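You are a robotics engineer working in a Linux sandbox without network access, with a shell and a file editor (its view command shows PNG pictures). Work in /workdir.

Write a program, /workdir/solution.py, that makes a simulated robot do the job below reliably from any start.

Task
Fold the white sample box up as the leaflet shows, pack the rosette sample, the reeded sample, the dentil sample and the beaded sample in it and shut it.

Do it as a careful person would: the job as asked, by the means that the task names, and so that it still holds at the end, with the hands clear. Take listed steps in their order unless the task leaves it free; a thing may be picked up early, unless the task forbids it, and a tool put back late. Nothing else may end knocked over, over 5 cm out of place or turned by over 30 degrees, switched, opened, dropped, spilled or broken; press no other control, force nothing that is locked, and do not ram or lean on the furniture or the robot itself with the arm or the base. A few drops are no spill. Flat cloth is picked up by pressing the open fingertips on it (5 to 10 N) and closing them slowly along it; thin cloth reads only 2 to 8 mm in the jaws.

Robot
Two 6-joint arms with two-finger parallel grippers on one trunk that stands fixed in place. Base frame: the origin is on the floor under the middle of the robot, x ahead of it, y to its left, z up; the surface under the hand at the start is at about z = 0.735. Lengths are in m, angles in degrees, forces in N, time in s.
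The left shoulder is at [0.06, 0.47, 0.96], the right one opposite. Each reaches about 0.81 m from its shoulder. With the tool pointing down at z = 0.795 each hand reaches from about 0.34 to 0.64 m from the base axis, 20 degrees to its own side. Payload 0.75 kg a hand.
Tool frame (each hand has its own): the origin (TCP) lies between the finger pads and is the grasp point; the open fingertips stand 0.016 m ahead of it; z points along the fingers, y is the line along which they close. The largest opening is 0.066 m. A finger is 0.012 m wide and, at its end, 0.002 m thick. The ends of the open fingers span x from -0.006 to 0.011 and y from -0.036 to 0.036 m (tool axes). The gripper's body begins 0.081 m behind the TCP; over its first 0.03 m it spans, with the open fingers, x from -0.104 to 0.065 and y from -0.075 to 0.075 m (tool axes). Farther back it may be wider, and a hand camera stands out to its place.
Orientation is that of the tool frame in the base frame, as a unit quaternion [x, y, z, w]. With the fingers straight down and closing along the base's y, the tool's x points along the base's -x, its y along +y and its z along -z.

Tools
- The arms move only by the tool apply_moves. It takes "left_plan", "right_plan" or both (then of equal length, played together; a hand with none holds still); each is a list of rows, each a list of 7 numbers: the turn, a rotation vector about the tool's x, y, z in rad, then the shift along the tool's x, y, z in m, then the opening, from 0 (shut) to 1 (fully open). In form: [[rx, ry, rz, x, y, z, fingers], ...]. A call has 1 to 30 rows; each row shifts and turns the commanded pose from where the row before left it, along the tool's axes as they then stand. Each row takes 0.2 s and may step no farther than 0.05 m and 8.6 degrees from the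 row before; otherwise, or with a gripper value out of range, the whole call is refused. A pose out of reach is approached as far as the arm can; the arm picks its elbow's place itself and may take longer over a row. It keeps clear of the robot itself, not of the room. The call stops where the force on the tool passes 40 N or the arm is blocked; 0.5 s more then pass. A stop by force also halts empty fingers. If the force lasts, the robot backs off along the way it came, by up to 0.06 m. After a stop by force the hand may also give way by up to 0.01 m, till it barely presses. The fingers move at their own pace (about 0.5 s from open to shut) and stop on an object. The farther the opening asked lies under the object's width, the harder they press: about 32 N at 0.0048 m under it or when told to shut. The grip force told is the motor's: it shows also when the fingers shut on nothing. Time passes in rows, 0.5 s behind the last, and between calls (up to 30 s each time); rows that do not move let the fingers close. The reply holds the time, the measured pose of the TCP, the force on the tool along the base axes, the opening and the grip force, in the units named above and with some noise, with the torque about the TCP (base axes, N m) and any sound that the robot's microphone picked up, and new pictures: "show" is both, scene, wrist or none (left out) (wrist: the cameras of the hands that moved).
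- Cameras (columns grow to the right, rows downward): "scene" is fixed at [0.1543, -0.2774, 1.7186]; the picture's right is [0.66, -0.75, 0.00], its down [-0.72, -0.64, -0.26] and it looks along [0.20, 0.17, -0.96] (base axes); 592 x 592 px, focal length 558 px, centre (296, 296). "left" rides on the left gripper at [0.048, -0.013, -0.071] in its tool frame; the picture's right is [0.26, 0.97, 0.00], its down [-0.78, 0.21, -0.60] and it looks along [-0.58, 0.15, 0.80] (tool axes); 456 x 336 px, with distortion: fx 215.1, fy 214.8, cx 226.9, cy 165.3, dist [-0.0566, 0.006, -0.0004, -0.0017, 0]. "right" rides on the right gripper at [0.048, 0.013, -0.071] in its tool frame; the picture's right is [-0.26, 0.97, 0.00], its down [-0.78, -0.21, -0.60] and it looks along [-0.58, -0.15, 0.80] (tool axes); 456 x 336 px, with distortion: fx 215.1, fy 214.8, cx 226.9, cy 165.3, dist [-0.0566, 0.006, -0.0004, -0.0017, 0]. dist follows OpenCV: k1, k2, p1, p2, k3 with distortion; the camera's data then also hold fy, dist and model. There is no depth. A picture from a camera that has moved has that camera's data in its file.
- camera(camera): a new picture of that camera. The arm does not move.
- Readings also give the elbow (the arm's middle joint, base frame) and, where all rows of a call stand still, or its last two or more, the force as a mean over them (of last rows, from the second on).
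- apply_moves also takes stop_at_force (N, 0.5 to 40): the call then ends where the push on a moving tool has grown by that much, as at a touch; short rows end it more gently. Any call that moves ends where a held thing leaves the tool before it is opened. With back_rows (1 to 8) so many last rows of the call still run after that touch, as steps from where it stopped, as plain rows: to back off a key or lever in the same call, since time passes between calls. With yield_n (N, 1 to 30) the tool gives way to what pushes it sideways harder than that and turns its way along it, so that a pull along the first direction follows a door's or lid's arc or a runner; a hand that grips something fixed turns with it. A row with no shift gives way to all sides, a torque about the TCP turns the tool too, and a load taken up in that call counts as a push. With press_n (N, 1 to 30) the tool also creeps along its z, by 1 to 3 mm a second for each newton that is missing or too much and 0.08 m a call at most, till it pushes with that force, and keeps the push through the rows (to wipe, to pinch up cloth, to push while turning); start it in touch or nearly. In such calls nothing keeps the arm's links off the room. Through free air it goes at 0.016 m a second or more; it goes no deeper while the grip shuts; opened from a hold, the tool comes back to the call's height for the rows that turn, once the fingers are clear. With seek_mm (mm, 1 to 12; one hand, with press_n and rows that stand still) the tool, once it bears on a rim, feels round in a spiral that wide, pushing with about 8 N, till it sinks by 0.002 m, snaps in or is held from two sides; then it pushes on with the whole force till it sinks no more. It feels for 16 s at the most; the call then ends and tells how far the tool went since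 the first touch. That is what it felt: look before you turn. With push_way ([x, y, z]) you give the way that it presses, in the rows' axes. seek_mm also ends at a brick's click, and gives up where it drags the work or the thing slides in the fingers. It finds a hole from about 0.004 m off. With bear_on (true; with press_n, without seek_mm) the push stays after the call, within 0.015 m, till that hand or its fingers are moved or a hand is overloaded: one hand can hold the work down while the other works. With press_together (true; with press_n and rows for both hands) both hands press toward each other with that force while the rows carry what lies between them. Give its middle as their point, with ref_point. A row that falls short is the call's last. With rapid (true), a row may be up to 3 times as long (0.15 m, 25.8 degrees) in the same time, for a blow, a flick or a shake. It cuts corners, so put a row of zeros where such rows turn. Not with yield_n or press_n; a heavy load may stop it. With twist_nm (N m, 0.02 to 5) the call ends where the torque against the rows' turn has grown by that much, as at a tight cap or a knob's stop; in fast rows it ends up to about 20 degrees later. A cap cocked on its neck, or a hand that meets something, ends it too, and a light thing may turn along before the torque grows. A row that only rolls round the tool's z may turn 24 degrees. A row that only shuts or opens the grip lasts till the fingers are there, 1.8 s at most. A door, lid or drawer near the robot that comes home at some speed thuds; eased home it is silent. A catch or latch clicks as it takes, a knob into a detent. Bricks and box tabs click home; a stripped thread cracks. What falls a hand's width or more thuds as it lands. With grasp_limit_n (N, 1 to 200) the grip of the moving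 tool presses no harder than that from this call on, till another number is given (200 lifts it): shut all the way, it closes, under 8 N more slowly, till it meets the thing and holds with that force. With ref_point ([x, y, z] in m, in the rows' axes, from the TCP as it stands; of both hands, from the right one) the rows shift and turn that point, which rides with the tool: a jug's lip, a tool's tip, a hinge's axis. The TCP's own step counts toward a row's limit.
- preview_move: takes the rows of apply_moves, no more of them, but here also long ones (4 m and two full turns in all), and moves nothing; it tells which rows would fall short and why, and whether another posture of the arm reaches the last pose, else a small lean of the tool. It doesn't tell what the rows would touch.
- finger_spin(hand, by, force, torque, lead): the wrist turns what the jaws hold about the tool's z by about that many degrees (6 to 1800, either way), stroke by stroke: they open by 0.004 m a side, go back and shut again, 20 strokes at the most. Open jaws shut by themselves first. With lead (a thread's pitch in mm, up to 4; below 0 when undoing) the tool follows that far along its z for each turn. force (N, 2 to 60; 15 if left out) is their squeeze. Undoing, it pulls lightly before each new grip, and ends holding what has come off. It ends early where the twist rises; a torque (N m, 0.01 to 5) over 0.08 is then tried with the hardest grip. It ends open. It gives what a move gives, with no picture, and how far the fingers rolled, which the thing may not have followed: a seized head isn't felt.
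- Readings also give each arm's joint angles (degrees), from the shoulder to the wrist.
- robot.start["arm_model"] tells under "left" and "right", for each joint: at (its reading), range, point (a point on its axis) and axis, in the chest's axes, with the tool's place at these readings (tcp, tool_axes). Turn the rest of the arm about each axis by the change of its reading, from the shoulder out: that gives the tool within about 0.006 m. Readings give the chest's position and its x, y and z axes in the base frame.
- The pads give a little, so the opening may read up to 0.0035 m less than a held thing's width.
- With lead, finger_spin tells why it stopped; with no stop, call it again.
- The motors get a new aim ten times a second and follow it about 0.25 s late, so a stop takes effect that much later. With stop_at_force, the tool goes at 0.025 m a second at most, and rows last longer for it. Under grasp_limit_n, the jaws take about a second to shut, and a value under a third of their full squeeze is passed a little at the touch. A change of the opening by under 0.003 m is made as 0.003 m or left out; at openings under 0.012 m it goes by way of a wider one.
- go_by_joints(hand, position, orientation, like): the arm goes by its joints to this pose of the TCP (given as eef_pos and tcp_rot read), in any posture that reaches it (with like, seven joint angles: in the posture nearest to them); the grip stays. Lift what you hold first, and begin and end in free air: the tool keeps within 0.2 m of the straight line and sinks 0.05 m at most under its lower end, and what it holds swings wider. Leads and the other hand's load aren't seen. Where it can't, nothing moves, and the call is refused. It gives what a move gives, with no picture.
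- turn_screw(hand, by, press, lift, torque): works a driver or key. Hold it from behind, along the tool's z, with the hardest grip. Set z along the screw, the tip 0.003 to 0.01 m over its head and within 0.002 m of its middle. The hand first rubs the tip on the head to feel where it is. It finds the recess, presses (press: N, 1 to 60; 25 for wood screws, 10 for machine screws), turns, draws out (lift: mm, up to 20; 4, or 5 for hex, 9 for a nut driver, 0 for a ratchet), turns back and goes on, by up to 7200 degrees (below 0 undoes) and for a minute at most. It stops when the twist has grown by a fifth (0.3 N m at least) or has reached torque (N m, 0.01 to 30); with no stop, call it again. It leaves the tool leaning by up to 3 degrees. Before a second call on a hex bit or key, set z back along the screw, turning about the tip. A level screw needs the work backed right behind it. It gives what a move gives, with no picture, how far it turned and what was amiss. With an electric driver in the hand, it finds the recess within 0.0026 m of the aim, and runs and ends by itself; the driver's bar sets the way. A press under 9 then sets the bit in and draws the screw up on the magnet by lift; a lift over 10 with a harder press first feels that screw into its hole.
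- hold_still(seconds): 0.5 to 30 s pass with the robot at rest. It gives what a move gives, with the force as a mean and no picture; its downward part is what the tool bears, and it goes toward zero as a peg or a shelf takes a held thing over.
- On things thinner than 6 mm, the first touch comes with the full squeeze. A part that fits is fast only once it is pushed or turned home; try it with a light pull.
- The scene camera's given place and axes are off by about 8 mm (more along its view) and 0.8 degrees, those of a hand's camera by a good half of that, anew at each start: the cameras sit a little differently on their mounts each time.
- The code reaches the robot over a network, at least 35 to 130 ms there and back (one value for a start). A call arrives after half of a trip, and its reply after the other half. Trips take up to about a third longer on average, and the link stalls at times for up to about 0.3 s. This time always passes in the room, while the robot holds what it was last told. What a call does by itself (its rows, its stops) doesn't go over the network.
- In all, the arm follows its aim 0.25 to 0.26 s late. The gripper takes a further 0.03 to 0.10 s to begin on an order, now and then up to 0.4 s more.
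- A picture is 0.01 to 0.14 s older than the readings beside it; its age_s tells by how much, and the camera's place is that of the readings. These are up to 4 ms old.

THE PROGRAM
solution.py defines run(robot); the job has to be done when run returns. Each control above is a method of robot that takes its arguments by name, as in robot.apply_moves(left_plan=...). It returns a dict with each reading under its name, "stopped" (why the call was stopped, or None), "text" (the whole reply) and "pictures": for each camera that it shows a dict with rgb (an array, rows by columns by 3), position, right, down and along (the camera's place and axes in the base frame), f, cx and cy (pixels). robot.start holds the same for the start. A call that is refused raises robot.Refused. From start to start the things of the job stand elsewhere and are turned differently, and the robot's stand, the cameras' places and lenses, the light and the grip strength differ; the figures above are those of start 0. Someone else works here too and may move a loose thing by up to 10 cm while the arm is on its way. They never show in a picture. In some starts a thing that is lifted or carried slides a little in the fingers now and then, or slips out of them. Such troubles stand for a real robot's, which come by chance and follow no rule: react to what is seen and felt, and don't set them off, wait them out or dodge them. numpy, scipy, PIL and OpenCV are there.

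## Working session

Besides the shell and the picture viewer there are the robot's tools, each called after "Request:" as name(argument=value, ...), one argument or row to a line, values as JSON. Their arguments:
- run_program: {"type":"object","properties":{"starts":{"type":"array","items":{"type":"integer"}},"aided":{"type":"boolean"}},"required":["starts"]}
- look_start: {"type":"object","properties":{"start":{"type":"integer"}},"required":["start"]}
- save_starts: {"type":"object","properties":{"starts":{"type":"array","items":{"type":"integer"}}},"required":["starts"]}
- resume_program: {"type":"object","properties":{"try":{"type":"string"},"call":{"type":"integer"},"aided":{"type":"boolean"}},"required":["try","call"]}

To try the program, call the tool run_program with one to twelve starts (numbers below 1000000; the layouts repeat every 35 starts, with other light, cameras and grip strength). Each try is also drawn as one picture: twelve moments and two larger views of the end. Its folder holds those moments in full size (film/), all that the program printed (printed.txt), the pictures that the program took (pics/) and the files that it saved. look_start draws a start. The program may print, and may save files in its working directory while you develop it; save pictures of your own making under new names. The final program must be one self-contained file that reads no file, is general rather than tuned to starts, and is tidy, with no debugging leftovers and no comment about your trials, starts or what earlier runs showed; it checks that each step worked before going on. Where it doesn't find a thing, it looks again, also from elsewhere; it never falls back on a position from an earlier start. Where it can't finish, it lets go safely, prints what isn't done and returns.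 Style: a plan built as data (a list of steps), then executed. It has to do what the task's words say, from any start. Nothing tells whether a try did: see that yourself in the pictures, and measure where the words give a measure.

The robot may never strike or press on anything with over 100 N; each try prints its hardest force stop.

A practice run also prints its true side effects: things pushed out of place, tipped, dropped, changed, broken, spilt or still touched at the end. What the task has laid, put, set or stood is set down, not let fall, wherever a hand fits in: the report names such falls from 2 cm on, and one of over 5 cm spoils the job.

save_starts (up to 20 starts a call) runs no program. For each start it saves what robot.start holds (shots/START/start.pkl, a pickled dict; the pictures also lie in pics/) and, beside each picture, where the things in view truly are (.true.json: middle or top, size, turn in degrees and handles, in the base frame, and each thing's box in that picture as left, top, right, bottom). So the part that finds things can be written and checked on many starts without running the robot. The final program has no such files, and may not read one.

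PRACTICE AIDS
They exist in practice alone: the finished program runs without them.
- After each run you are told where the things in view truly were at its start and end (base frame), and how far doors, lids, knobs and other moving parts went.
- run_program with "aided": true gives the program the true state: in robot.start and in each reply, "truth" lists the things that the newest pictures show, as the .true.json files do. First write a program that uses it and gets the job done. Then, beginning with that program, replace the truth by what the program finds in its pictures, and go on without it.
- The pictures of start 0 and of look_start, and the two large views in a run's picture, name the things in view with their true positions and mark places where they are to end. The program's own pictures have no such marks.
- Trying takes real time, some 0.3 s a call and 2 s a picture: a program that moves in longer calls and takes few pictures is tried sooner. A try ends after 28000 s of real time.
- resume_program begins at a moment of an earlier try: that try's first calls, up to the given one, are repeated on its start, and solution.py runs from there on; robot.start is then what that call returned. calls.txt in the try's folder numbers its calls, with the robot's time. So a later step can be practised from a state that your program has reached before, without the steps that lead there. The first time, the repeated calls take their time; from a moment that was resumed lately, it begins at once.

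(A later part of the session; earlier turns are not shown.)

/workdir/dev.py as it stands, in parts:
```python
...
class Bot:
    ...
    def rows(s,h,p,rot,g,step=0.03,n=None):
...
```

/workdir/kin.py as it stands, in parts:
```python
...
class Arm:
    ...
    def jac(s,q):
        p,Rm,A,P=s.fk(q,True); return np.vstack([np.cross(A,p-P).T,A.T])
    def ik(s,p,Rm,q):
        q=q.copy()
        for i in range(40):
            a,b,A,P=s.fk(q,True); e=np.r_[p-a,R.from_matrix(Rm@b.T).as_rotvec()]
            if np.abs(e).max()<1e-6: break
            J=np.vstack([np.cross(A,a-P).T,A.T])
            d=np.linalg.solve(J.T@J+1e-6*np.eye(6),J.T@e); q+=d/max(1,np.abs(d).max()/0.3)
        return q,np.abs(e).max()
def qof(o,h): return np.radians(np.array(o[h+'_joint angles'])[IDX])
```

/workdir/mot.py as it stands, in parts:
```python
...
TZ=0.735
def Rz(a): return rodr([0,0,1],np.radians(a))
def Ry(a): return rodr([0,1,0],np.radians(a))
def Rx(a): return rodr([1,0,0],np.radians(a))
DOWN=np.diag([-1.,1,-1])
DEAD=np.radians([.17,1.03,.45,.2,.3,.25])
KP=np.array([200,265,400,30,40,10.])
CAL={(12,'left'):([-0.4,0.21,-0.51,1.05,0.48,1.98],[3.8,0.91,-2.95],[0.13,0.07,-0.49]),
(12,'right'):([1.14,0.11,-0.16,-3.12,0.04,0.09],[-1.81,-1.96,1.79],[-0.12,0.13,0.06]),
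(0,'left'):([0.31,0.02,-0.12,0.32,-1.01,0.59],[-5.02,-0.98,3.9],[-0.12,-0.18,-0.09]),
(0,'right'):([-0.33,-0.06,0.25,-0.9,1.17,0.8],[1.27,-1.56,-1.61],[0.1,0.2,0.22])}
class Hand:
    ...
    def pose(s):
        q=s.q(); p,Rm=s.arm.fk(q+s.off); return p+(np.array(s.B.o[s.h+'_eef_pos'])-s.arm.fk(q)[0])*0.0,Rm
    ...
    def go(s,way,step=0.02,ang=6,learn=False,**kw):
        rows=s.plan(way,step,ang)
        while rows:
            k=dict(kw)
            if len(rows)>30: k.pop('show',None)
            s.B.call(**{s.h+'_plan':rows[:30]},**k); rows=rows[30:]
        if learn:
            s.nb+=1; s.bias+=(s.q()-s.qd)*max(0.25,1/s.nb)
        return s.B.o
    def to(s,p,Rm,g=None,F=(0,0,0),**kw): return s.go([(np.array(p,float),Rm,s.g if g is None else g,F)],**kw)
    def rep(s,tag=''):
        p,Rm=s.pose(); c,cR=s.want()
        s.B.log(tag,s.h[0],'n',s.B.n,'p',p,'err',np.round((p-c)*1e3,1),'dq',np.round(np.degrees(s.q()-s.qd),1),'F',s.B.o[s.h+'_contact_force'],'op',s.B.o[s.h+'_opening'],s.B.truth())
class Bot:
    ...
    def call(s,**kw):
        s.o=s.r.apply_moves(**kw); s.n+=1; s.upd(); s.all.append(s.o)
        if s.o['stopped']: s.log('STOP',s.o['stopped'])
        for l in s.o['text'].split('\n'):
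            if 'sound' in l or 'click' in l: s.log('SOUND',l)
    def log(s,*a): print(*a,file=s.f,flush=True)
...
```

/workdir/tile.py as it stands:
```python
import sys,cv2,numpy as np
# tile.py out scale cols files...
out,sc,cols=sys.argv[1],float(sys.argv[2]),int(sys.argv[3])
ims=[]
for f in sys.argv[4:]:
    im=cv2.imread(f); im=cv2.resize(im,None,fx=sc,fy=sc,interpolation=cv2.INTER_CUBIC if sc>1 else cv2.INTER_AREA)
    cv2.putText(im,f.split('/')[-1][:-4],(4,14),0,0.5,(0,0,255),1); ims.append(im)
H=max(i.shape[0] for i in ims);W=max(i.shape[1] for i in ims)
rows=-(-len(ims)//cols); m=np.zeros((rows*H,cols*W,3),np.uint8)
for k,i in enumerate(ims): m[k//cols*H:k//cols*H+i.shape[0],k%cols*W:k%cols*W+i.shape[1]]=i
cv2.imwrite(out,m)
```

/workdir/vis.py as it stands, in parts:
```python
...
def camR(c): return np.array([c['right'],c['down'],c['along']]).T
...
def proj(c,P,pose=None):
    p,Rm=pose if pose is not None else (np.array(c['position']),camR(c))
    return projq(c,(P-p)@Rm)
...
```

```bash
cd /workdir; D=$(ls -d runs/* | tail -1); cut -c1-170 $D/log.txt; ls $D/pics
```

```text
 l n 1 p [0.3602 0.2481 0.9019] err [ 0.2 -1.9  1.9] dq [-0.2  0.1 -0.5  0.8  0.5 -0.8] F [10.7, -9.4, -1.4] op 0.066 
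 r n 2 p [ 0.3607 -0.248   0.8979] err [ 0.7  2.  -2.1] dq [ 0.3  0.7 -0.5 -0.3  0.2  0.3] F [-9.0, -6.4, 0.5] op 0.066 
 l n 3 p [0.3972 0.3    0.8377] err [-2.8 -0.  -2.3] dq [ 0.  -0.2  0.9  0.4 -0.8 -0.2] F [1.7, -1.1, 5.4] op 0.066 
pre l n 5 p [0.3975 0.301  0.7591] err [-2.5  1.  -1.9] dq [-0.1  0.1  0.4  0.4 -0.3 -0.4] F [-0.5, -0.4, 4.8] op 0.0 
STOP stopped in row 5 (left hand): the force on the tool passed its limit at 48 N (the readings are from after the stop); the commanded pose is now the measured one
0 y 0 height 16.5 up in tool [ 0.004 -0.013 -1.   ] [4.5, -1.5, 4.1] 0.001
pre l n 9 p [0.3969 0.3013 0.7751] err [-3.1  1.3 13.7] dq [ 0.3 -2.5  1.2 -0.1  1.  -0. ] F [-6.8, 4.8, 5.7] op 0.0 
0 y 20 height 16.2 up in tool [ 0.345  0.007 -0.939] [-6.8, 4.6, 7.5] 0.0003
pre l n 13 p [0.3978 0.3007 0.7671] err [-2.2  0.7  7.3] dq [ 0.2 -1.4  1.  -0.1  0.2  0.4] F [-8.5, 7.3, 6.1] op 0.0 
0 y 40 height 14.1 up in tool [ 0.646  0.01  -0.763] [-15.4, 11.2, 21.5] 0.0
pre l n 17 p [0.3956 0.3014 0.7653] err [-4.4  1.4  3.2] dq [-0.1 -0.7  0.2 -1.2  1.3  1.6] F [-7.5, 1.2, 5.8] op 0.0 
STOP stopped in row 5 (left hand): the force on the tool passed its limit at 42 N (the readings are from after the stop); the commanded pose is now the measured one
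0 y -20 height 18.7 up in tool [-0.344 -0.012 -0.939] [-1.0, 1.6, 4.1] 0.0
pre l n 21 p [0.3976 0.3045 0.7728] err [-2.4  4.5 11.7] dq [-0.7 -2.3  0.7 -2.3  1.1  3. ] F [-7.2, 1.7, 6.2] op 0.0 
0 y -40 height 18.9 up in tool [-0.641 -0.007 -0.768] [-21.4, 12.1, 28.8] 0.0
pre l n 25 p [0.4003 0.2958 0.7703] err [ 0.3 -4.2  9.3] dq [ 0.2 -1.1 -0.7 -0.1  2.1  0.2] F [2.7, 0.3, 6.1] op 0.0 
0 x 15 height 16.8 up in tool [-0.013 -0.269 -0.963] [0.2, 2.7, 19.0] 0.0003
pre l n 29 p [0.3963 0.3039 0.7621] err [-3.7  3.9  2.2] dq [-0.3 -0.8  0.7 -1.5  0.2  1.8] F [-8.9, 0.6, 6.5] op 0.0 
STOP stopped in row 5 (left hand): the force on the tool passed its limit at 42 N (the readings are from after the stop); the commanded pose is now the measured one
0 x 30 height 15.5 up in tool [ 0.002 -0.494 -0.869] [-1.0, 2.9, 6.5] 0.0
pre l n 33 p [0.3976 0.3046 0.7692] err [-2.4  4.6 11.4] dq [-0.5 -2.7  1.4 -1.5 -0.1  2.1] F [-5.5, 1.5, 6.8] op 0.0 
0 x 45 height 12.9 up in tool [-0.003 -0.705 -0.709] [-13.8, 11.0, 25.1] 0.0
pre l n 37 p [0.3962 0.3021 0.7591] err [-3.8  2.1  3.3] dq [-0.2 -1.2  1.5  0.3 -0.5 -0.1] F [-5.0, -0.5, 6.5] op 0.0 
STOP stopped in row 5 (left hand): the force on the tool passed its limit at 40 N (the readings are from after the stop); the commanded pose is now the measured one
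0 x 55 height 20.1 up in tool [ 0.012 -0.817 -0.576] [-0.1, 0.3, 3.9] 0.0
pre l n 41 p [0.3936 0.2911 0.7773] err [-6.4 -8.9 17.4] dq [-0.1 -3.2  0.4  4.3  1.1 -6.4] F [2.5, -1.7, 5.0] op 0.0 
0 x -30 height 15.9 up in tool [ 0.044  0.459 -0.887] [1.3, -1.8, 7.0] 0.0
pre l n 45 p [0.3953 0.2982 0.7774] err [-4.7 -1.8 16.4] dq [-0.5 -2.5  0.1  3.   3.1 -2.8] F [2.9, -0.9, 5.4] op 0.066 
1 y 0 height 17.2 up in tool [-0.023 -0.016 -1.   ] [-4.8, 2.8, 10.8] 0.0655
pre l n 49 p [0.3963 0.3072 0.7778] err [-3.7  7.2  8.3] dq [-0.4 -1.8  0.6 -2.8  1.7  3.3] F [3.0, -1.5, 5.9] op 0.066 
1 x 15 height 24.4 up in tool [ 0.016 -0.239 -0.971] [-8.6, 7.8, 29.1] 0.066
pre l n 53 p [0.3946 0.3097 0.7767] err [-5.4  9.7  0.3] dq [-0.1 -1.1  0.6 -5.4 -0.2  6.5] F [2.9, 0.5, 5.3] op 0.066 
STOP stopped in row 5 (left hand): the force on the tool passed its limit at 40 N (the readings are from after the stop); the commanded pose is now the measured one
1 x 30 height 31.0 up in tool [ 0.032 -0.469 -0.882] [0.6, 1.2, 5.1] 0.0653
pre l n 57 p [0.3981 0.3072 0.7908] err [-1.9  7.2  9.7] dq [-0.3 -3.1  1.4 -2.5 -1.4  5.3] F [-2.0, 0.3, 4.8] op 0.066 
1 x 45 height 35.4 up in tool [ 0.022 -0.685 -0.728] [-6.8, 8.2, 25.6] 0.064
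pre l n 61 p [0.3959 0.3026 0.7841] err [-4.1  2.6  1.3] dq [ 0.  -1.5  2.   0.8 -1.7  0.9] F [3.1, 0.7, 4.6] op 0.066 
STOP stopped in row 5 (left hand): the force on the tool passed its limit at 40 N (the readings are from after the stop); the commanded pose is now the measured one
1 x 55 height 38.1 up in tool [ 0.024 -0.815 -0.58 ] [2.9, 2.0, 3.7] 0.0643
pre l n 65 p [0.3886 0.2883 0.784 ] err [-11.4 -11.7   7.7] dq [ -0.5  -1.8  -0.2   6.8   0.8 -11.1] F [1.6, -0.9, 5.3] op 0.066 
1 x -30 height 30.3 up in tool [ 0.087  0.433 -0.897] [2.0, -3.8, 15.3] 0.0645
000_left.json
000_left.png
000_right.json
000_right.png
000_scene.json
000_scene.png
089_right.json
089_right.png
090_right.json
090_right.png
093_right.json
093_right.png
094_right.json
094_right.png
096_right.json
096_right.png
097_right.json
097_right.png
099_right.json
099_right.png
100_right.json
100_right.png
```

```bash
cd /workdir; python3 - <<'E'
import pickle,sys,glob; sys.path.insert(0,'/workdir')
from kin import *
np.set_printoptions(precision=1,suppress=True,linewidth=200)
for run in ['004_start0','004_start12']:
 L=pickle.load(open(f'/workdir/runs/{run}/log.pkl','rb'))
 for h in('left','right'):
  arm=Arm(L[0],h); X=[];Y=[]
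  for o in L[1:]:
    if h not in o['pictures']: continue
    q=qof(o,h); c=o['cmd'][h]; qc,e=arm.ik(c[0],R.from_quat(c[1]).as_matrix(),q)
    if e>1e-4: continue
    J=arm.jac(q); X.append((J,q-qc)); Y.append(np.r_[o[h+'_contact_force'],o[h+'_ft_torque']])
  for name,f in [('pinv3',lambda J:np.linalg.pinv(J[:3].T)),('inv6',lambda J:np.linalg.inv(J.T)[:3]),('first3',lambda J:np.c_[np.linalg.inv(J[:3,:3].T),np.zeros((3,3))])]:
    A=np.vstack([np.c_[f(J)*e,f(J)[:,:3]] for J,e in X]); y=np.concatenate([v[:3] for v in Y])
    k=np.linalg.lstsq(A,y,rcond=None)[0]; print(run,h,name,k,'rms',np.std(A@k-y).round(2),np.std(y).round(2))
E
P=runs/006_start12/pics; python3 tile.py v/a.png 2 2 $P/090_right.png $P/094_right.png $P/097_right.png $P/100_right.png
```

```text
004_start0 left pinv3 [   -87.9    122.6    438.4    -23.2    172.5 315695.6     -0.2      0.2     -0.2] rms 4.2 8.44
004_start0 left inv6 [ 45.  142.8 180.   20.   -2.4 -12.4  -0.1   0.5  -0.3] rms 2.43 8.44
004_start0 left first3 [-24.3 110.3 251.2   0.    0.    0.   -0.2   0.4  -0.4] rms 4.04 8.44
004_start0 right pinv3 [    20.5    123.5    449.4   -416.1     58.  777336.5     -0.8     -1.       2.4] rms 3.24 7.33
004_start0 right inv6 [ 97.3 138.5 116.9  79.5  19.5 -38.    0.   -1.4   1. ] rms 2.27 7.33
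004_start0 right first3 [ 77.9 116.7 201.7   0.   -0.    0.    0.1  -0.5   1.6] rms 3.49 7.33
004_start12 left pinv3 [    19.3    117.1    338.     -67.8   -153.3 208768.4     -0.       0.7     -1.2] rms 4.56 7.53
004_start12 left inv6 [ 60.  153.8 123.1  -6.8  94.2   4.1   0.1   0.7  -0.4] rms 2.99 7.53
004_start12 left first3 [ 47.6 111.4 224.4  -0.    0.    0.   -0.    0.7  -0.6] rms 4.36 7.53
004_start12 right pinv3 [   -511.9     150.7     265.5   -1117.4     455.  -150623.1      -3.6       0.        2. ] rms 6.55 9.61
004_start12 right inv6 [-440.5   58.6   34.2   25.1 -235.8   91.4   -1.4   -2.4   -0.9] rms 7.03 9.61
004_start12 right first3 [ 75.8 157.3 -49.3   0.   -0.    0.    0.   -1.    1.6] rms 6.89 9.61
```

View /workdir/v/a.png

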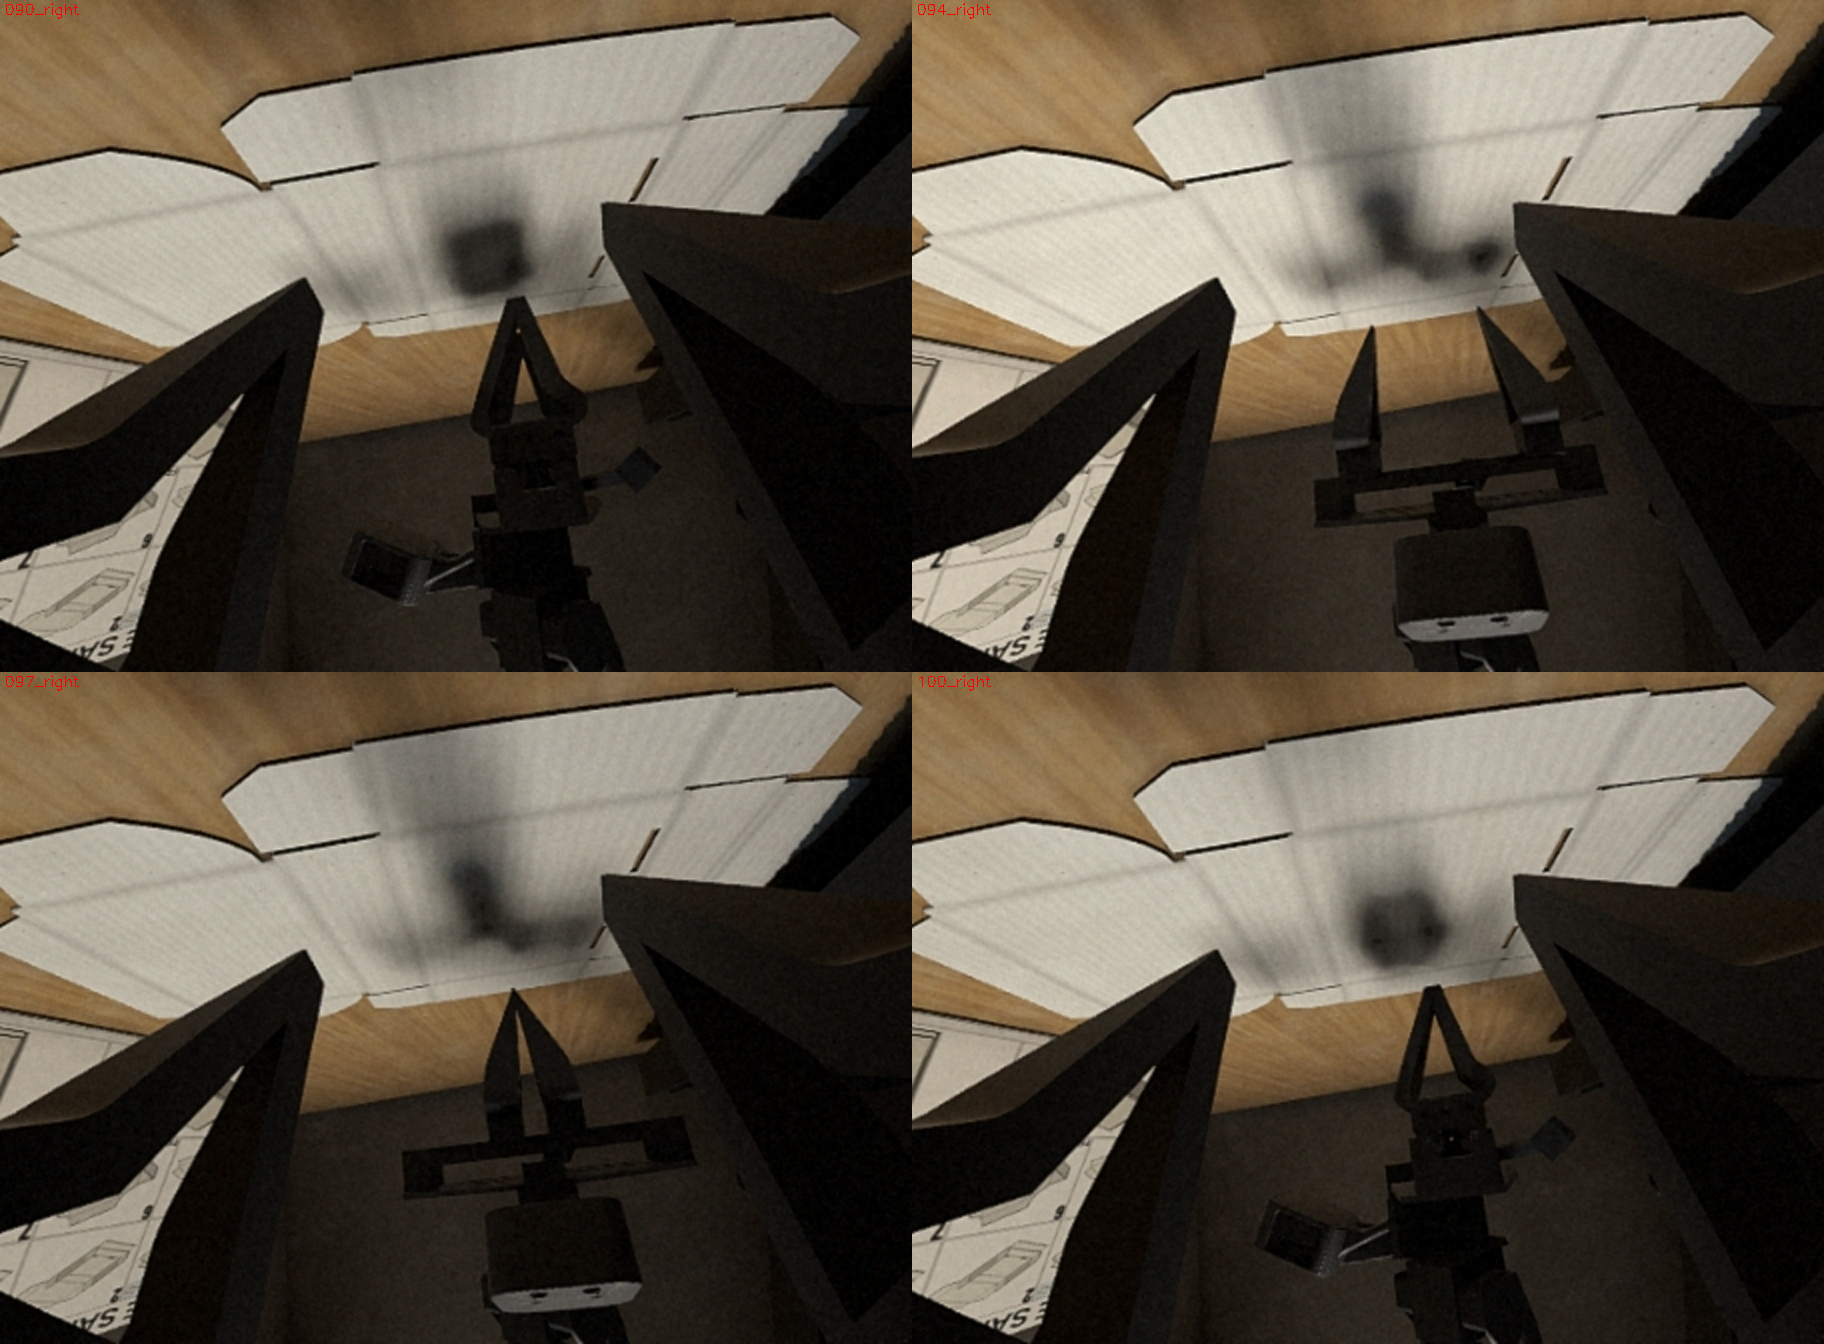

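```bash
cd /workdir; cat > fing.py <<'E'
import pickle
from mot import *
from vis import *
outs=[]
for k,i in ((12,1),(0,1)):
  L=pickle.load(open(f'runs/004_start{k}/log.pkl','rb'))
  for h in ('left',):
    arm=Arm(L[0],h)
    os_=[o for o in L[1:] if h in o['pictures'] and o[h+'_opening']>0.0655]
    img=np.mean([o['pictures'][h]['rgb'] for o in os_],0); o=os_[0]; c=o['pictures'][h]
    Rt=R.from_quat(o[h+'_tcp_rot']).as_matrix(); cp=Rt.T@(c['position']-o[h+'_eef_pos']); cR=Rt.T@camR(c)
    cp=cp+np.array(CAL[k,h][1])*1e-3; cR=R.from_rotvec(np.radians(CAL[k,h][2])).as_matrix()@cR
    S=8000; xx,zz=np.meshgrid(np.arange(-.025,.025,1/S),np.arange(.025,-.045,-1/S))
    for y in (-.033,.033):
        m=proj(c,np.stack([xx,xx*0+y,zz],-1),(cp,cR)).astype(np.float32)
        im=cv2.remap((np.sqrt(img/255)*255).astype(np.uint8),m[...,0],m[...,1],cv2.INTER_CUBIC)
        for x in range(-20,21,10): cv2.line(im,(int((x+25)*8),0),(int((x+25)*8),560),(255,0,0) if x==0 else (90,90,255))
        for z in range(-40,21,10): cv2.line(im,(0,int((25-z)*8)),(400,int((25-z)*8)),(255,0,0) if z==0 else (90,90,255))
        outs.append(im)
cv2.imwrite('v/a.png',np.hstack(outs)[...,::-1])
E
python3 fing.py
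```

```text
(no output)
```

View /workdir/v/a.png

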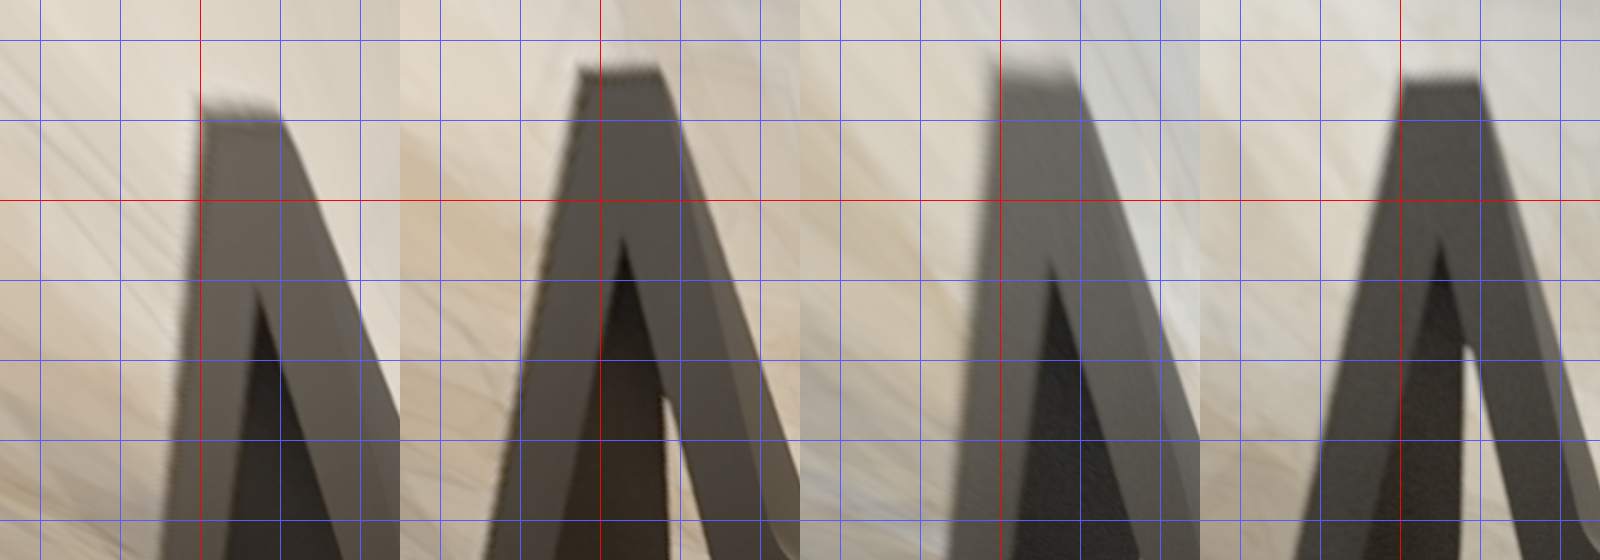

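```bash
cd /workdir
python3 - <<'E'
s=open('/workdir/mot.py').read()
s=s.replace("KP=np.array([200,265,400,30,40,10.])","KP=np.array([150,140,200,40,80,20.])")
s=s.replace("""            s.B.call(**{s.h+'_plan':rows[:30]},**k); rows=rows[30:]
""","""            s.B.call(**{s.h+'_plan':rows[:30]},**k); rows=rows[30:]
            if s.B.o['stopped']:
                if 'commanded pose is now' in s.B.o['stopped']:
                    s.qd=s.q(); s.qc=s.q(); s.cp=np.array(s.B.o[s.h+'_eef_pos']); s.cR=R.from_quat(s.B.o[s.h+'_tcp_rot']).as_matrix(); s.s*=0
                return s.B.o
""")
s+='''
def boxpose(T):
    K={'front wall':(0,-.0715),'back wall':(0,.0717),'left side':(-.0916,0),'right side':(.0916,0)}
    c=np.array(T['box']['centre'][:2]); a=np.radians(T['box']['yaw']); 
    A=[(0,0)];Bp=[c]
    for n,k in K.items():
        if n in T and np.linalg.norm(np.array(T[n]['pivot'][:2])-c-Rz(T['box']['yaw'])[:2,:2]@k)<0.0025: A.append(k);Bp.append(T[n]['pivot'][:2])
    A=np.array(A)@[1,1j];Bp=np.array(Bp)@[1,1j]
    if len(A)>2:
        z=((Bp-Bp.mean())*np.conj(A-A.mean())).sum(); a=a+np.clip(np.angle(z*np.exp(-1j*a)),-.008,.008)
    c=Bp.mean()-A.mean()*np.exp(1j*a)
    return np.array([c.real,c.imag,TZ]),Rz(np.degrees(a))
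def tool(yaw,tilt=0,pitch=0):
    "tool y along direction yaw; tilt>0 leans the body toward +y(tool) ; pitch about tool y"
    return Rz(yaw-90)@Rx(-tilt)@Ry(pitch)@DOWN
def at(P,Rm,f,op,x=0.0035,z=0.016):
    "TCP such that finger f (+1/-1/0) inner tip edge is at P"
    return np.array(P)-Rm@np.array([x,f*op/2,z])
'''
open('/workdir/mot.py','w').write(s)
E
cat > solution.py <<'E'
import sys; sys.path.insert(0,'/workdir')
from mot import *
def run(robot):
    b=Bot(robot,12); L,Rr=b.L,b.R
    c,Rb=boxpose(b.T); b.log(c,Rb)
    Rr.to([0.36,-0.25,0.9],DOWN,learn=True)
    Rr.to([0.38,-0.05,0.85],Rz(90)@Ry(-35)@DOWN,1)
    def W(P,tilt,f,op,F=0,n=None):
        Rm=Rb@tool(180,tilt); w=(at(c+Rb@np.array(P),Rm,f,op),Rm,op/0.066,(0,0,-F))
        return w+(n,) if n else w
    # tool +y = -u : finger +1 is the outer one
    A=[-0.078,0,0.003]
    L.go([W([A[0],0,0.06],3,-1,.066)],learn=True); L.rep()
    L.go([W([A[0],0,0.03],3,-1,.066)],learn=True); L.rep()
    L.go([W([A[0],0,0.008],3,-1,.066)],step=0.005,learn=True); L.rep()
    L.go([W(A,3,-1,.066,4,4)]); L.rep('down')
    A=[-0.0805,0,0.003]
    L.go([W(A,3,-1,.059,4,2)],show='wrist'); L.rep('close')
    for t,op,u in ((-5,.056,-.0835),(-15,.053,-.0855),(-30,.053,-.0855),(-45,.053,-.0855)):
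        L.go([W([u,0,0.003],t,-1,op,4,4)],show='wrist'); L.rep(t); robot.camera(camera='right')
    L.go([W([u,0,0.02],t,-1,.066,0,4)],show='wrist'); L.rep('rel')
    L.go([W([-0.1,0,0.08],0,-1,.066,0)],show='wrist'); L.rep('rel'); robot.camera(camera='right')
E
cat > last.sh <<'E'
D=$(ls -d /workdir/runs/* | tail -1); cut -c1-${1:-200} $D/log.txt; grep -A12 Traceback $D/printed.txt; echo $D
E
```

```text
(no output)
```

Request:
run_program(
  starts=[12],
  aided=true,
)

```text
start 12: the program ran to its end; ended at 25 s after 18 calls; force stops 0; side effects: none; picture: runs/007_start12/film.png
truly, at the start (base frame, m): white sample box middle [0.343, 0.053, 0.736], turned -99.0 degrees; rosette sample middle [0.308, -0.267, 0.748], turned -66.0 degrees; white sample box inside top [0.344, 0.053, 0.738], turned -99.0 degrees; reeded sample middle [0.344, -0.349, 0.748], turned -62.0 degrees; dentil sample middle [0.384, -0.233, 0.748], turned -71.0 degrees; beaded sample middle [0.421, -0.315, 0.748], turned -63.0 degrees; white sample box right side middle [0.325, -0.061, 0.736], turned to 0.0 degrees (shut 90.0, open 0.0); white sample box right front ear middle [0.228, -0.045, 0.736], turned to -0.0 degrees (shut 90.0, open 0.0); white sample box front wall middle [0.249, 0.068, 0.736], turned to -0.0 degrees (shut 90.0, open 0.0); white sample box wall top middle [0.222, 0.072, 0.736], turned to -0.0 degrees (shut 90.0, open 0.0); white sample box inner wall middle [0.196, 0.076, 0.736], turned to 0.0 degrees (shut 90.0, open 0.0); white sample box right back ear middle [0.418, -0.076, 0.736], turned to 0.0 degrees (shut 90.0, open 0.0); sample tray middle [0.364, -0.291, 0.741], turned -66.0 degrees; white sample box back wall middle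 [0.437, 0.038, 0.736], turned to -0.0 degrees (shut 90.0, open 0.0); white sample box left side middle [0.361, 0.167, 0.736], turned to 0.0 degrees (shut 90.0, open 0.0); white sample box left front ear middle [0.265, 0.182, 0.736], turned to -0.0 degrees (shut 90.0, open 0.0)
truly, at the end (base frame, m): white sample box middle [0.345, 0.056, 0.736], turned -99.0 degrees; white sample box inside top [0.347, 0.055, 0.738], turned -99.0 degrees; dentil sample middle [0.384, -0.233, 0.748], turned -71.0 degrees; white sample box left side middle [0.364, 0.169, 0.737], turned to 0.1 degrees (shut 90.0, open 0.0); white sample box right back ear middle [0.42, -0.073, 0.737], turned to 0.0 degrees (shut 90.0, open 0.0); white sample box right side middle [0.326, -0.058, 0.736], turned to -0.0 degrees (shut 90.0, open 0.0); white sample box left back ear middle [0.457, 0.154, 0.737], turned to 0.0 degrees (shut 90.0, open 0.0); white sample box left front ear middle [0.268, 0.185, 0.737], turned to 0.0 degrees (shut 90.0, open 0.0); white sample box back wall middle [0.439, 0.04, 0.736], turned to 0.0 degrees (shut 90.0, open 0.0); white sample box right lid wing middle [0.514, -0.078, 0.737], turned to 0.0 degrees (shut 90.0, open 0.0); white sample box front wall middle [0.251, 0.071, 0.737], turned to 0.0 degrees (shut 90.0, open 0.0); white sample box right front ear middle [0.23, -0.042, 0.737], turned to 0.0 degrees (shut 90.0, open 0.0); white sample box lid middle [0.528, 0.025, 0.736], turned to -0.0 degrees (shut 90.0, open 0.0); white sample box wall top middle [0.224, 0.075, 0.737], turned to -0.0 degrees (shut 90.0, open 0.0); white sample box left lid wing middle [0.548, 0.128, 0.737], turned to 0.0 degrees (shut 90.0, open 0.0); white sample box inner wall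 middle [0.198, 0.08, 0.737], turned to -0.0 degrees (shut 90.0, open 0.0)
truly, parts that move: white sample box right side turns from 90 (shut) to 0 (open) degrees: 0 at the start, 0 to 0 on the way, -0 at the end; white sample box right front ear turns from 90 (shut) to 0 (open) degrees: -0 at the start, -0 to -0 on the way, 0 at the end; white sample box front wall turns from 90 (shut) to 0 (open) degrees: -0 at the start, -0 to -0 on the way, 0 at the end; white sample box wall top turns from 90 (shut) to 0 (open) degrees: -0 at the start, -0 to -0 on the way, -0 at the end; white sample box inner wall turns from 90 (shut) to 0 (open) degrees: 0 at the start, 0 to 0 on the way, -0 at the end; white sample box right back ear turns from 90 (shut) to 0 (open) degrees: 0 at the start, 0 to 0 on the way, 0 at the end; white sample box back wall turns from 90 (shut) to 0 (open) degrees: -0 at the start, -0 to -0 on the way, 0 at the end; white sample box left side turns from 90 (shut) to 0 (open) degrees: 0 at the start, 0 to 0.1 on the way, 0.1 at the end
```

```bash
cd /workdir; sh last.sh; D=$(ls -d runs/* | tail -1); python3 tile.py v/a.png 1 4 $(ls $D/pics/*left.png | tail -n +2) $(ls $D/pics/*right.png | tail -n +2)
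```

```text
[0.3426 0.053  0.735 ] [[-0.1572  0.9876  0.    ]
 [-0.9876 -0.1572  0.    ]
 [ 0.      0.      1.    ]]
 l n 3 p [0.3618 0.1611 0.8057] err [-1.8 -1.7 -3.5] dq [-0.   0.6 -0.1  1.  -0.1 -0.4] F [3.2, -3.5, 3.6] op 0.066 | [0.343, 0.053, 0.736] y-99.0 t0 
 l n 4 p [0.3642 0.1629 0.7817] err [ 0.6 -0.   2.4] dq [-0.1 -0.3  0.   0.1  0.1 -0.3] F [2.1, -2.4, 5.0] op 0.066 | [0.343, 0.053, 0.736] y-99.0 t0 
 l n 5 p [0.3633 0.1644 0.7594] err [-0.2  1.6  2.1] dq [-0.1 -0.5  0.5 -0.1 -0.2 -0.1] F [1.0, -0.1, 5.0] op 0.066 | [0.343, 0.053, 0.736] y-99.0 t0 
down l n 6 p [0.362  0.1668 0.753 ] err [-1.6  3.9  0.8] dq [-0.1 -0.4  0.6 -0.4  0.2  0.2] F [-11.6, 12.8, 19.8] op 0.066 | [0.343, 0.053, 0.736] y-99.0 t0 
close l n 7 p [0.363 0.164 0.753] err [-0.4  2.2  0.5] dq [-0.1 -0.2  0.2 -0.2  0.3  0.3] F [-10.5, 12.8, 13.9] op 0.0587 | [0.344, 0.053, 0.736] y-99.0 t0 
-5 l n 8 p [0.3626 0.1591 0.7575] err [-0.7 -2.   1.1] dq [ 0.4 -0.1 -0.2 -0.3  0.2  0.4] F [-8.2, 9.4, 8.9] op 0.0555 | [0.345, 0.053, 0.736] y-99.0 t0 
-15 l n 9 p [0.3617 0.1554 0.7613] err [-1.1 -2.7  1. ] dq [ 0.5 -0.1 -0.  -0.3 -0.1  0.5] F [-9.3, 8.6, 9.1] op 0.0522 | [0.345, 0.054, 0.736] y-99.0 t0 
-30 l n 10 p [0.3606 0.1486 0.766 ] err [-1.2 -3.   0.9] dq [ 0.5 -0.1 -0.  -0.2 -0.2  0.6] F [-9.6, 11.2, 9.8] op 0.052 | [0.345, 0.054, 0.736] y-99.0 t0 
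-45 l n 11 p [0.3593 0.1409 0.7692] err [-1.3 -3.3  1.1] dq [ 0.5 -0.3  0.3 -0.3 -0.5  0.5] F [-9.2, 12.9, 12.5] op 0.0515 | [0.345, 0.054, 0.736] y-99.0 t0 
rel l n 12 p [0.3624 0.1508 0.7874] err [ 1.   2.  -2.3] dq [ 0.   0.2  0.4 -0.6 -0.3  0.5] F [9.5, -16.1, -8.5] op 0.066 | [0.345, 0.056, 0.736] y-99.0 t0 
rel l n 13 p [0.3672 0.1853 0.831 ] err [ 0.2  1.5 -0. ] dq [ 0.1 -0.2  0.4 -0.7 -0.3  0.5] F [10.5, -10.3, -4.8] op 0.066 | [0.345, 0.056, 0.736] y-99.0 t0 
/workdir/runs/007_start12
```

View /workdir/v/a.png

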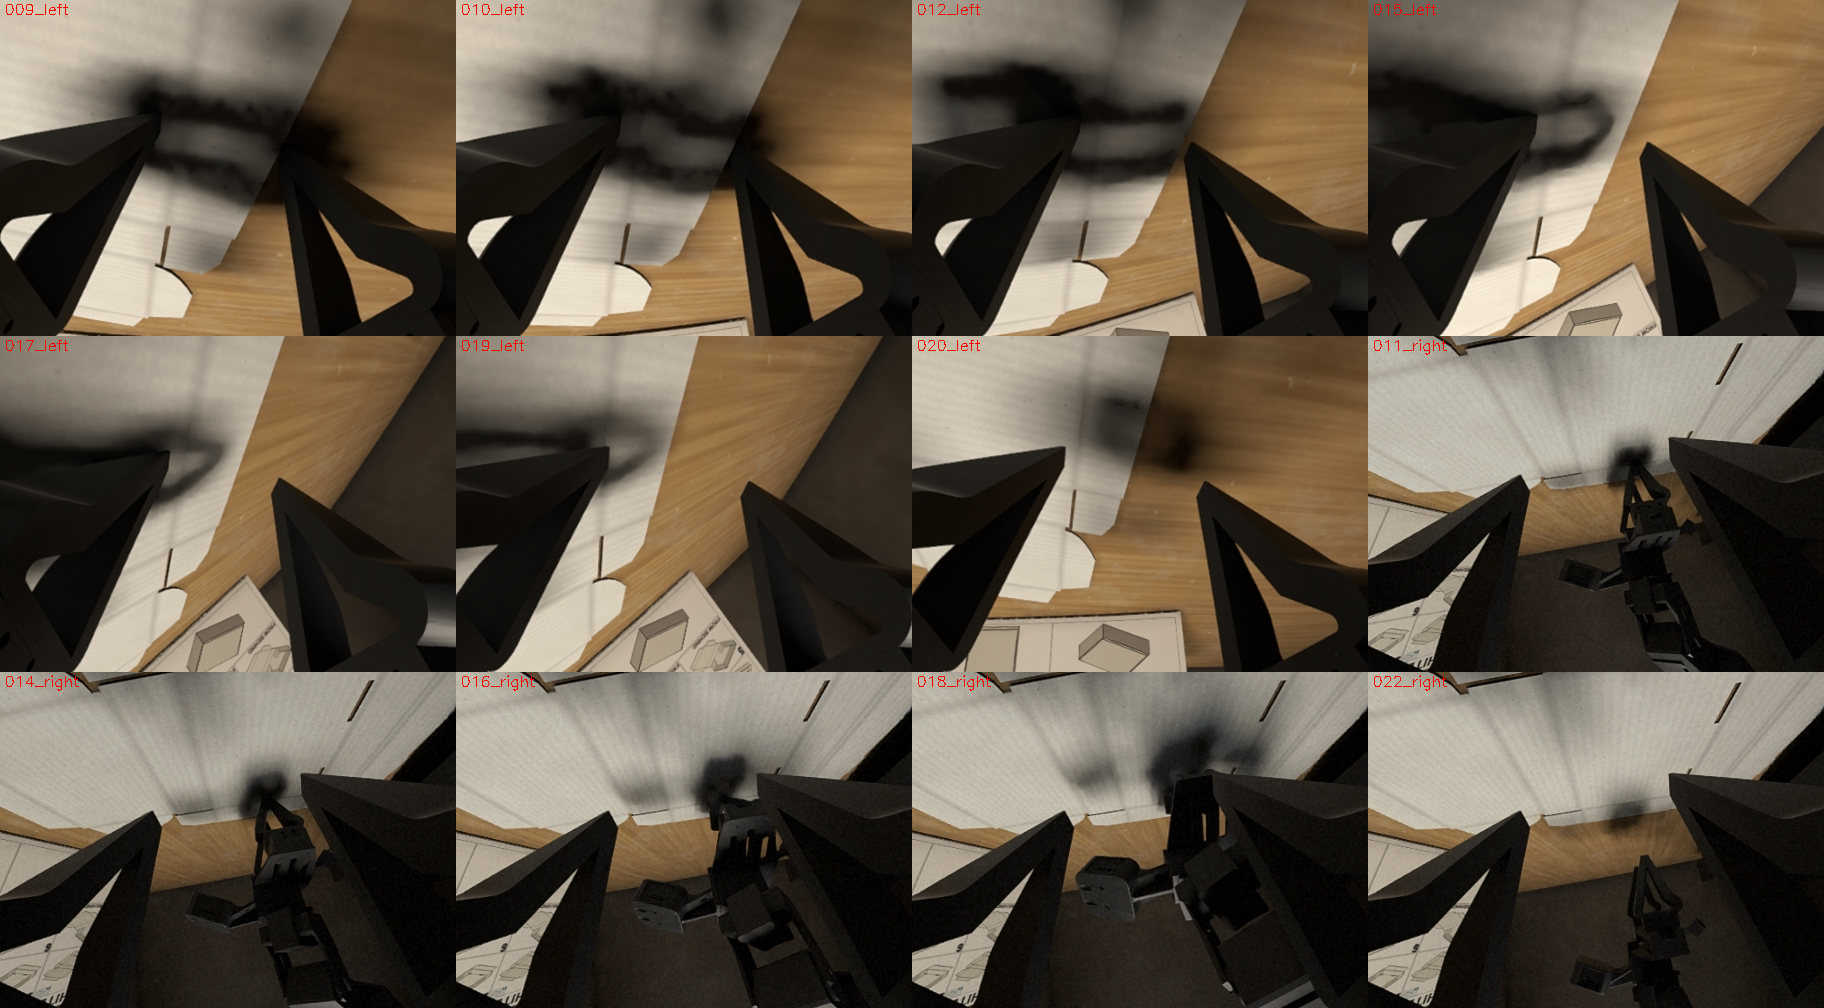

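```bash
cd /workdir; sed -i "s/'op',s.B.o\[s.h+'_opening'\]/'op',s.B.o[s.h+'_opening'],s.B.o[s.h+'_finger_force']/; s/'n',s.B.n,'p',p,'err'/s.B.n,'err'/; s/,'dq',np.round(np.degrees(s.q()-s.qd),1)//" mot.py
cat > solution.py <<'E'
import sys; sys.path.insert(0,'/workdir')
from mot import *
def run(robot):
    b=Bot(robot,12); L,Rr=b.L,b.R
    Rr.to([0.36,-0.25,0.9],DOWN,learn=True)
    Rr.to([0.38,-0.05,0.85],Rz(90)@Ry(-35)@DOWN,1)
    def W(P,tilt,f,op,F=0,n=None):
        Rm=Rb@tool(180,tilt); w=(at(c+Rb@np.array(P),Rm,f,op),Rm,op/0.066,(0,0,-F))
        return w+(n,) if n else w
    for trial in range(1):
        c,Rb=boxpose(b.T)
        u=-0.077
        L.go([W([u,0,0.06],3,-1,.066)],learn=True)
        L.go([W([u,0,0.03],3,-1,.066)],learn=True)
        L.go([W([u,0,0.008],3,-1,.066)],step=0.005,learn=True); L.rep()
        L.go([W([u,0,0.003],3,-1,.066,0,4)]); L.rep('down')
        L.go([W([-0.0805,0,0.003],3,-1,.059,0,2)]); L.rep('close')
        L.go([W([-0.084,0,0.003],3,-1,.0555,0,2)],show='wrist'); L.rep('close')
        for t,op,u in ((0,.0525,-.087),(-5,.0525,-.087),(-15,.0525,-.087),(-30,.0495,-.089),(-45,.0495,-.089)):
            L.go([W([u,0,0.003],t,-1,op,0,4)],show='wrist'); L.rep(t)
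        L.go([W([u,0,0.02],t,-1,.066,0,4)],show='wrist'); L.rep('rel')
        L.go([W([-0.1,0,0.08],0,-1,.066,0)],show='wrist'); L.rep('rel'); robot.camera(camera='right')
E
```

```text
(no output)
```

Request:
run_program(
  starts=[12],
  aided=true,
)

```text
start 12: the program ran to its end; ended at 26 s after 16 calls; force stops 0; side effects: none; picture: runs/008_start12/film.png
truly, at the start (base frame, m): white sample box middle [0.343, 0.053, 0.736], turned -99.0 degrees; rosette sample middle [0.308, -0.267, 0.748], turned -66.0 degrees; white sample box inside top [0.344, 0.053, 0.738], turned -99.0 degrees; reeded sample middle [0.344, -0.349, 0.748], turned -62.0 degrees; dentil sample middle [0.384, -0.233, 0.748], turned -71.0 degrees; beaded sample middle [0.421, -0.315, 0.748], turned -63.0 degrees; white sample box right side middle [0.325, -0.061, 0.736], turned to 0.0 degrees (shut 90.0, open 0.0); white sample box right front ear middle [0.228, -0.045, 0.736], turned to -0.0 degrees (shut 90.0, open 0.0); white sample box front wall middle [0.249, 0.068, 0.736], turned to -0.0 degrees (shut 90.0, open 0.0); white sample box wall top middle [0.222, 0.072, 0.736], turned to -0.0 degrees (shut 90.0, open 0.0); white sample box inner wall middle [0.196, 0.076, 0.736], turned to 0.0 degrees (shut 90.0, open 0.0); white sample box right back ear middle [0.418, -0.076, 0.736], turned to 0.0 degrees (shut 90.0, open 0.0); sample tray middle [0.364, -0.291, 0.741], turned -66.0 degrees; white sample box back wall middle [0.437, 0.038, 0.736], turned to -0.0 degrees (shut 90.0, open 0.0); white sample box left side middle [0.361, 0.167, 0.736], turned to 0.0 degrees (shut 90.0, open 0.0); white sample box left front ear middle [0.265,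 0.182, 0.736], turned to -0.0 degrees (shut 90.0, open 0.0)
truly, at the end (base frame, m): white sample box middle [0.343, 0.054, 0.736], turned -99.0 degrees; white sample box inside top [0.345, 0.054, 0.738], turned -99.0 degrees; dentil sample middle [0.384, -0.233, 0.748], turned -71.0 degrees; white sample box left side middle [0.362, 0.168, 0.737], turned to 0.0 degrees (shut 90.0, open 0.0); white sample box right back ear middle [0.418, -0.075, 0.737], turned to 0.0 degrees (shut 90.0, open 0.0); white sample box right side middle [0.325, -0.06, 0.736], turned to -0.0 degrees (shut 90.0, open 0.0); white sample box left back ear middle [0.455, 0.152, 0.737], turned to 0.0 degrees (shut 90.0, open 0.0); white sample box left front ear middle [0.266, 0.183, 0.737], turned to 0.0 degrees (shut 90.0, open 0.0); white sample box back wall middle [0.437, 0.038, 0.737], turned to 0.0 degrees (shut 90.0, open 0.0); white sample box right lid wing middle [0.512, -0.08, 0.737], turned to 0.0 degrees (shut 90.0, open 0.0); white sample box front wall middle [0.249, 0.069, 0.737], turned to 0.0 degrees (shut 90.0, open 0.0); white sample box right front ear middle [0.228, -0.044, 0.737], turned to 0.0 degrees (shut 90.0, open 0.0); white sample box lid middle [0.526, 0.024, 0.737], turned to -0.0 degrees (shut 90.0, open 0.0); white sample box wall top middle [0.223, 0.074, 0.737], turned to -0.0 degrees (shut 90.0, open 0.0); white sample box left lid wing middle [0.546, 0.127, 0.737], turned to 0.0 degrees (shut 90.0, open 0.0); white sample box inner wall middle [0.197, 0.078, 0.737], turned to -0.0 degrees (shut 90.0, open 0.0)
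truly, parts that move: white sample box right side turns from 90 (shut) to 0 (open) degrees: 0 at the start, 0 to 0 on the way, -0 at the end; white sample box right front ear turns from 90 (shut) to 0 (open) degrees: -0 at the start, -0 to -0 on the way, 0 at the end; white sample box front wall turns from 90 (shut) to 0 (open) degrees: -0 at the start, -0 to -0 on the way, 0 at the end; white sample box wall top turns from 90 (shut) to 0 (open) degrees: -0 at the start, -0 to -0 on the way, -0 at the end; white sample box inner wall turns from 90 (shut) to 0 (open) degrees: 0 at the start, 0 to 0 on the way, -0 at the end; white sample box right back ear turns from 90 (shut) to 0 (open) degrees: 0 at the start, 0 to 0 on the way, 0 at the end; white sample box back wall turns from 90 (shut) to 0 (open) degrees: -0 at the start, -0 to -0 on the way, 0 at the end; white sample box left side turns from 90 (shut) to 0 (open) degrees: 0 at the start, 0 to 0 on the way, 0 at the end
```

```bash
cd /workdir; sh last.sh; D=$(ls -d runs/* | tail -1); python3 tile.py v/a.png 1 4 $(ls $D/pics/*left.png | tail -n +2)
```

```text
 l 5 err [-0.2  2.   2.1] F [2.5, -1.7, 4.3] op 0.066 0.0 | [0.343, 0.053, 0.736] y-99.0 t0 
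down l 6 err [-1.8  2.9  1.2] F [-10.8, 12.6, 11.3] op 0.066 0.1 | [0.343, 0.053, 0.736] y-99.0 t0 
close l 7 err [-0.9  2.7  1. ] F [-4.1, 3.7, 4.9] op 0.0595 0.4 | [0.343, 0.053, 0.736] y-99.0 t0 
close l 8 err [-0.9 -0.2  0.9] F [3.7, -5.9, -6.5] op 0.0565 0.2 | [0.343, 0.053, 0.736] y-99.0 t0 
0 l 9 err [-0.2 -0.3  0.8] F [-9.6, 10.3, 4.2] op 0.0535 0.1 | [0.343, 0.053, 0.736] y-99.0 t0 
-5 l 10 err [-1.1  0.7  1. ] F [-8.2, 10.0, 4.1] op 0.0535 0.0 | [0.343, 0.053, 0.736] y-99.0 t0 
-15 l 11 err [0.3 0.3 1.5] F [-8.4, 12.7, 3.8] op 0.0535 0.0 | [0.343, 0.053, 0.736] y-99.0 t0 
-30 l 12 err [0.7 0.3 1.7] F [-7.9, 12.8, 4.4] op 0.0503 0.1 | [0.343, 0.053, 0.736] y-99.0 t0 
-45 l 13 err [ 2.  -1.   2.6] F [-8.9, 15.1, 6.5] op 0.05 0.1 | [0.344, 0.053, 0.736] y-99.0 t0 
rel l 14 err [ 0.4  2.3 -3.7] F [9.7, -16.2, -8.7] op 0.066 0.0 | [0.343, 0.054, 0.736] y-99.0 t0 
rel l 15 err [-0.3  0.8 -2.1] F [10.6, -11.5, -4.8] op 0.066 0.0 | [0.343, 0.054, 0.736] y-99.0 t0 
/workdir/runs/008_start12
```

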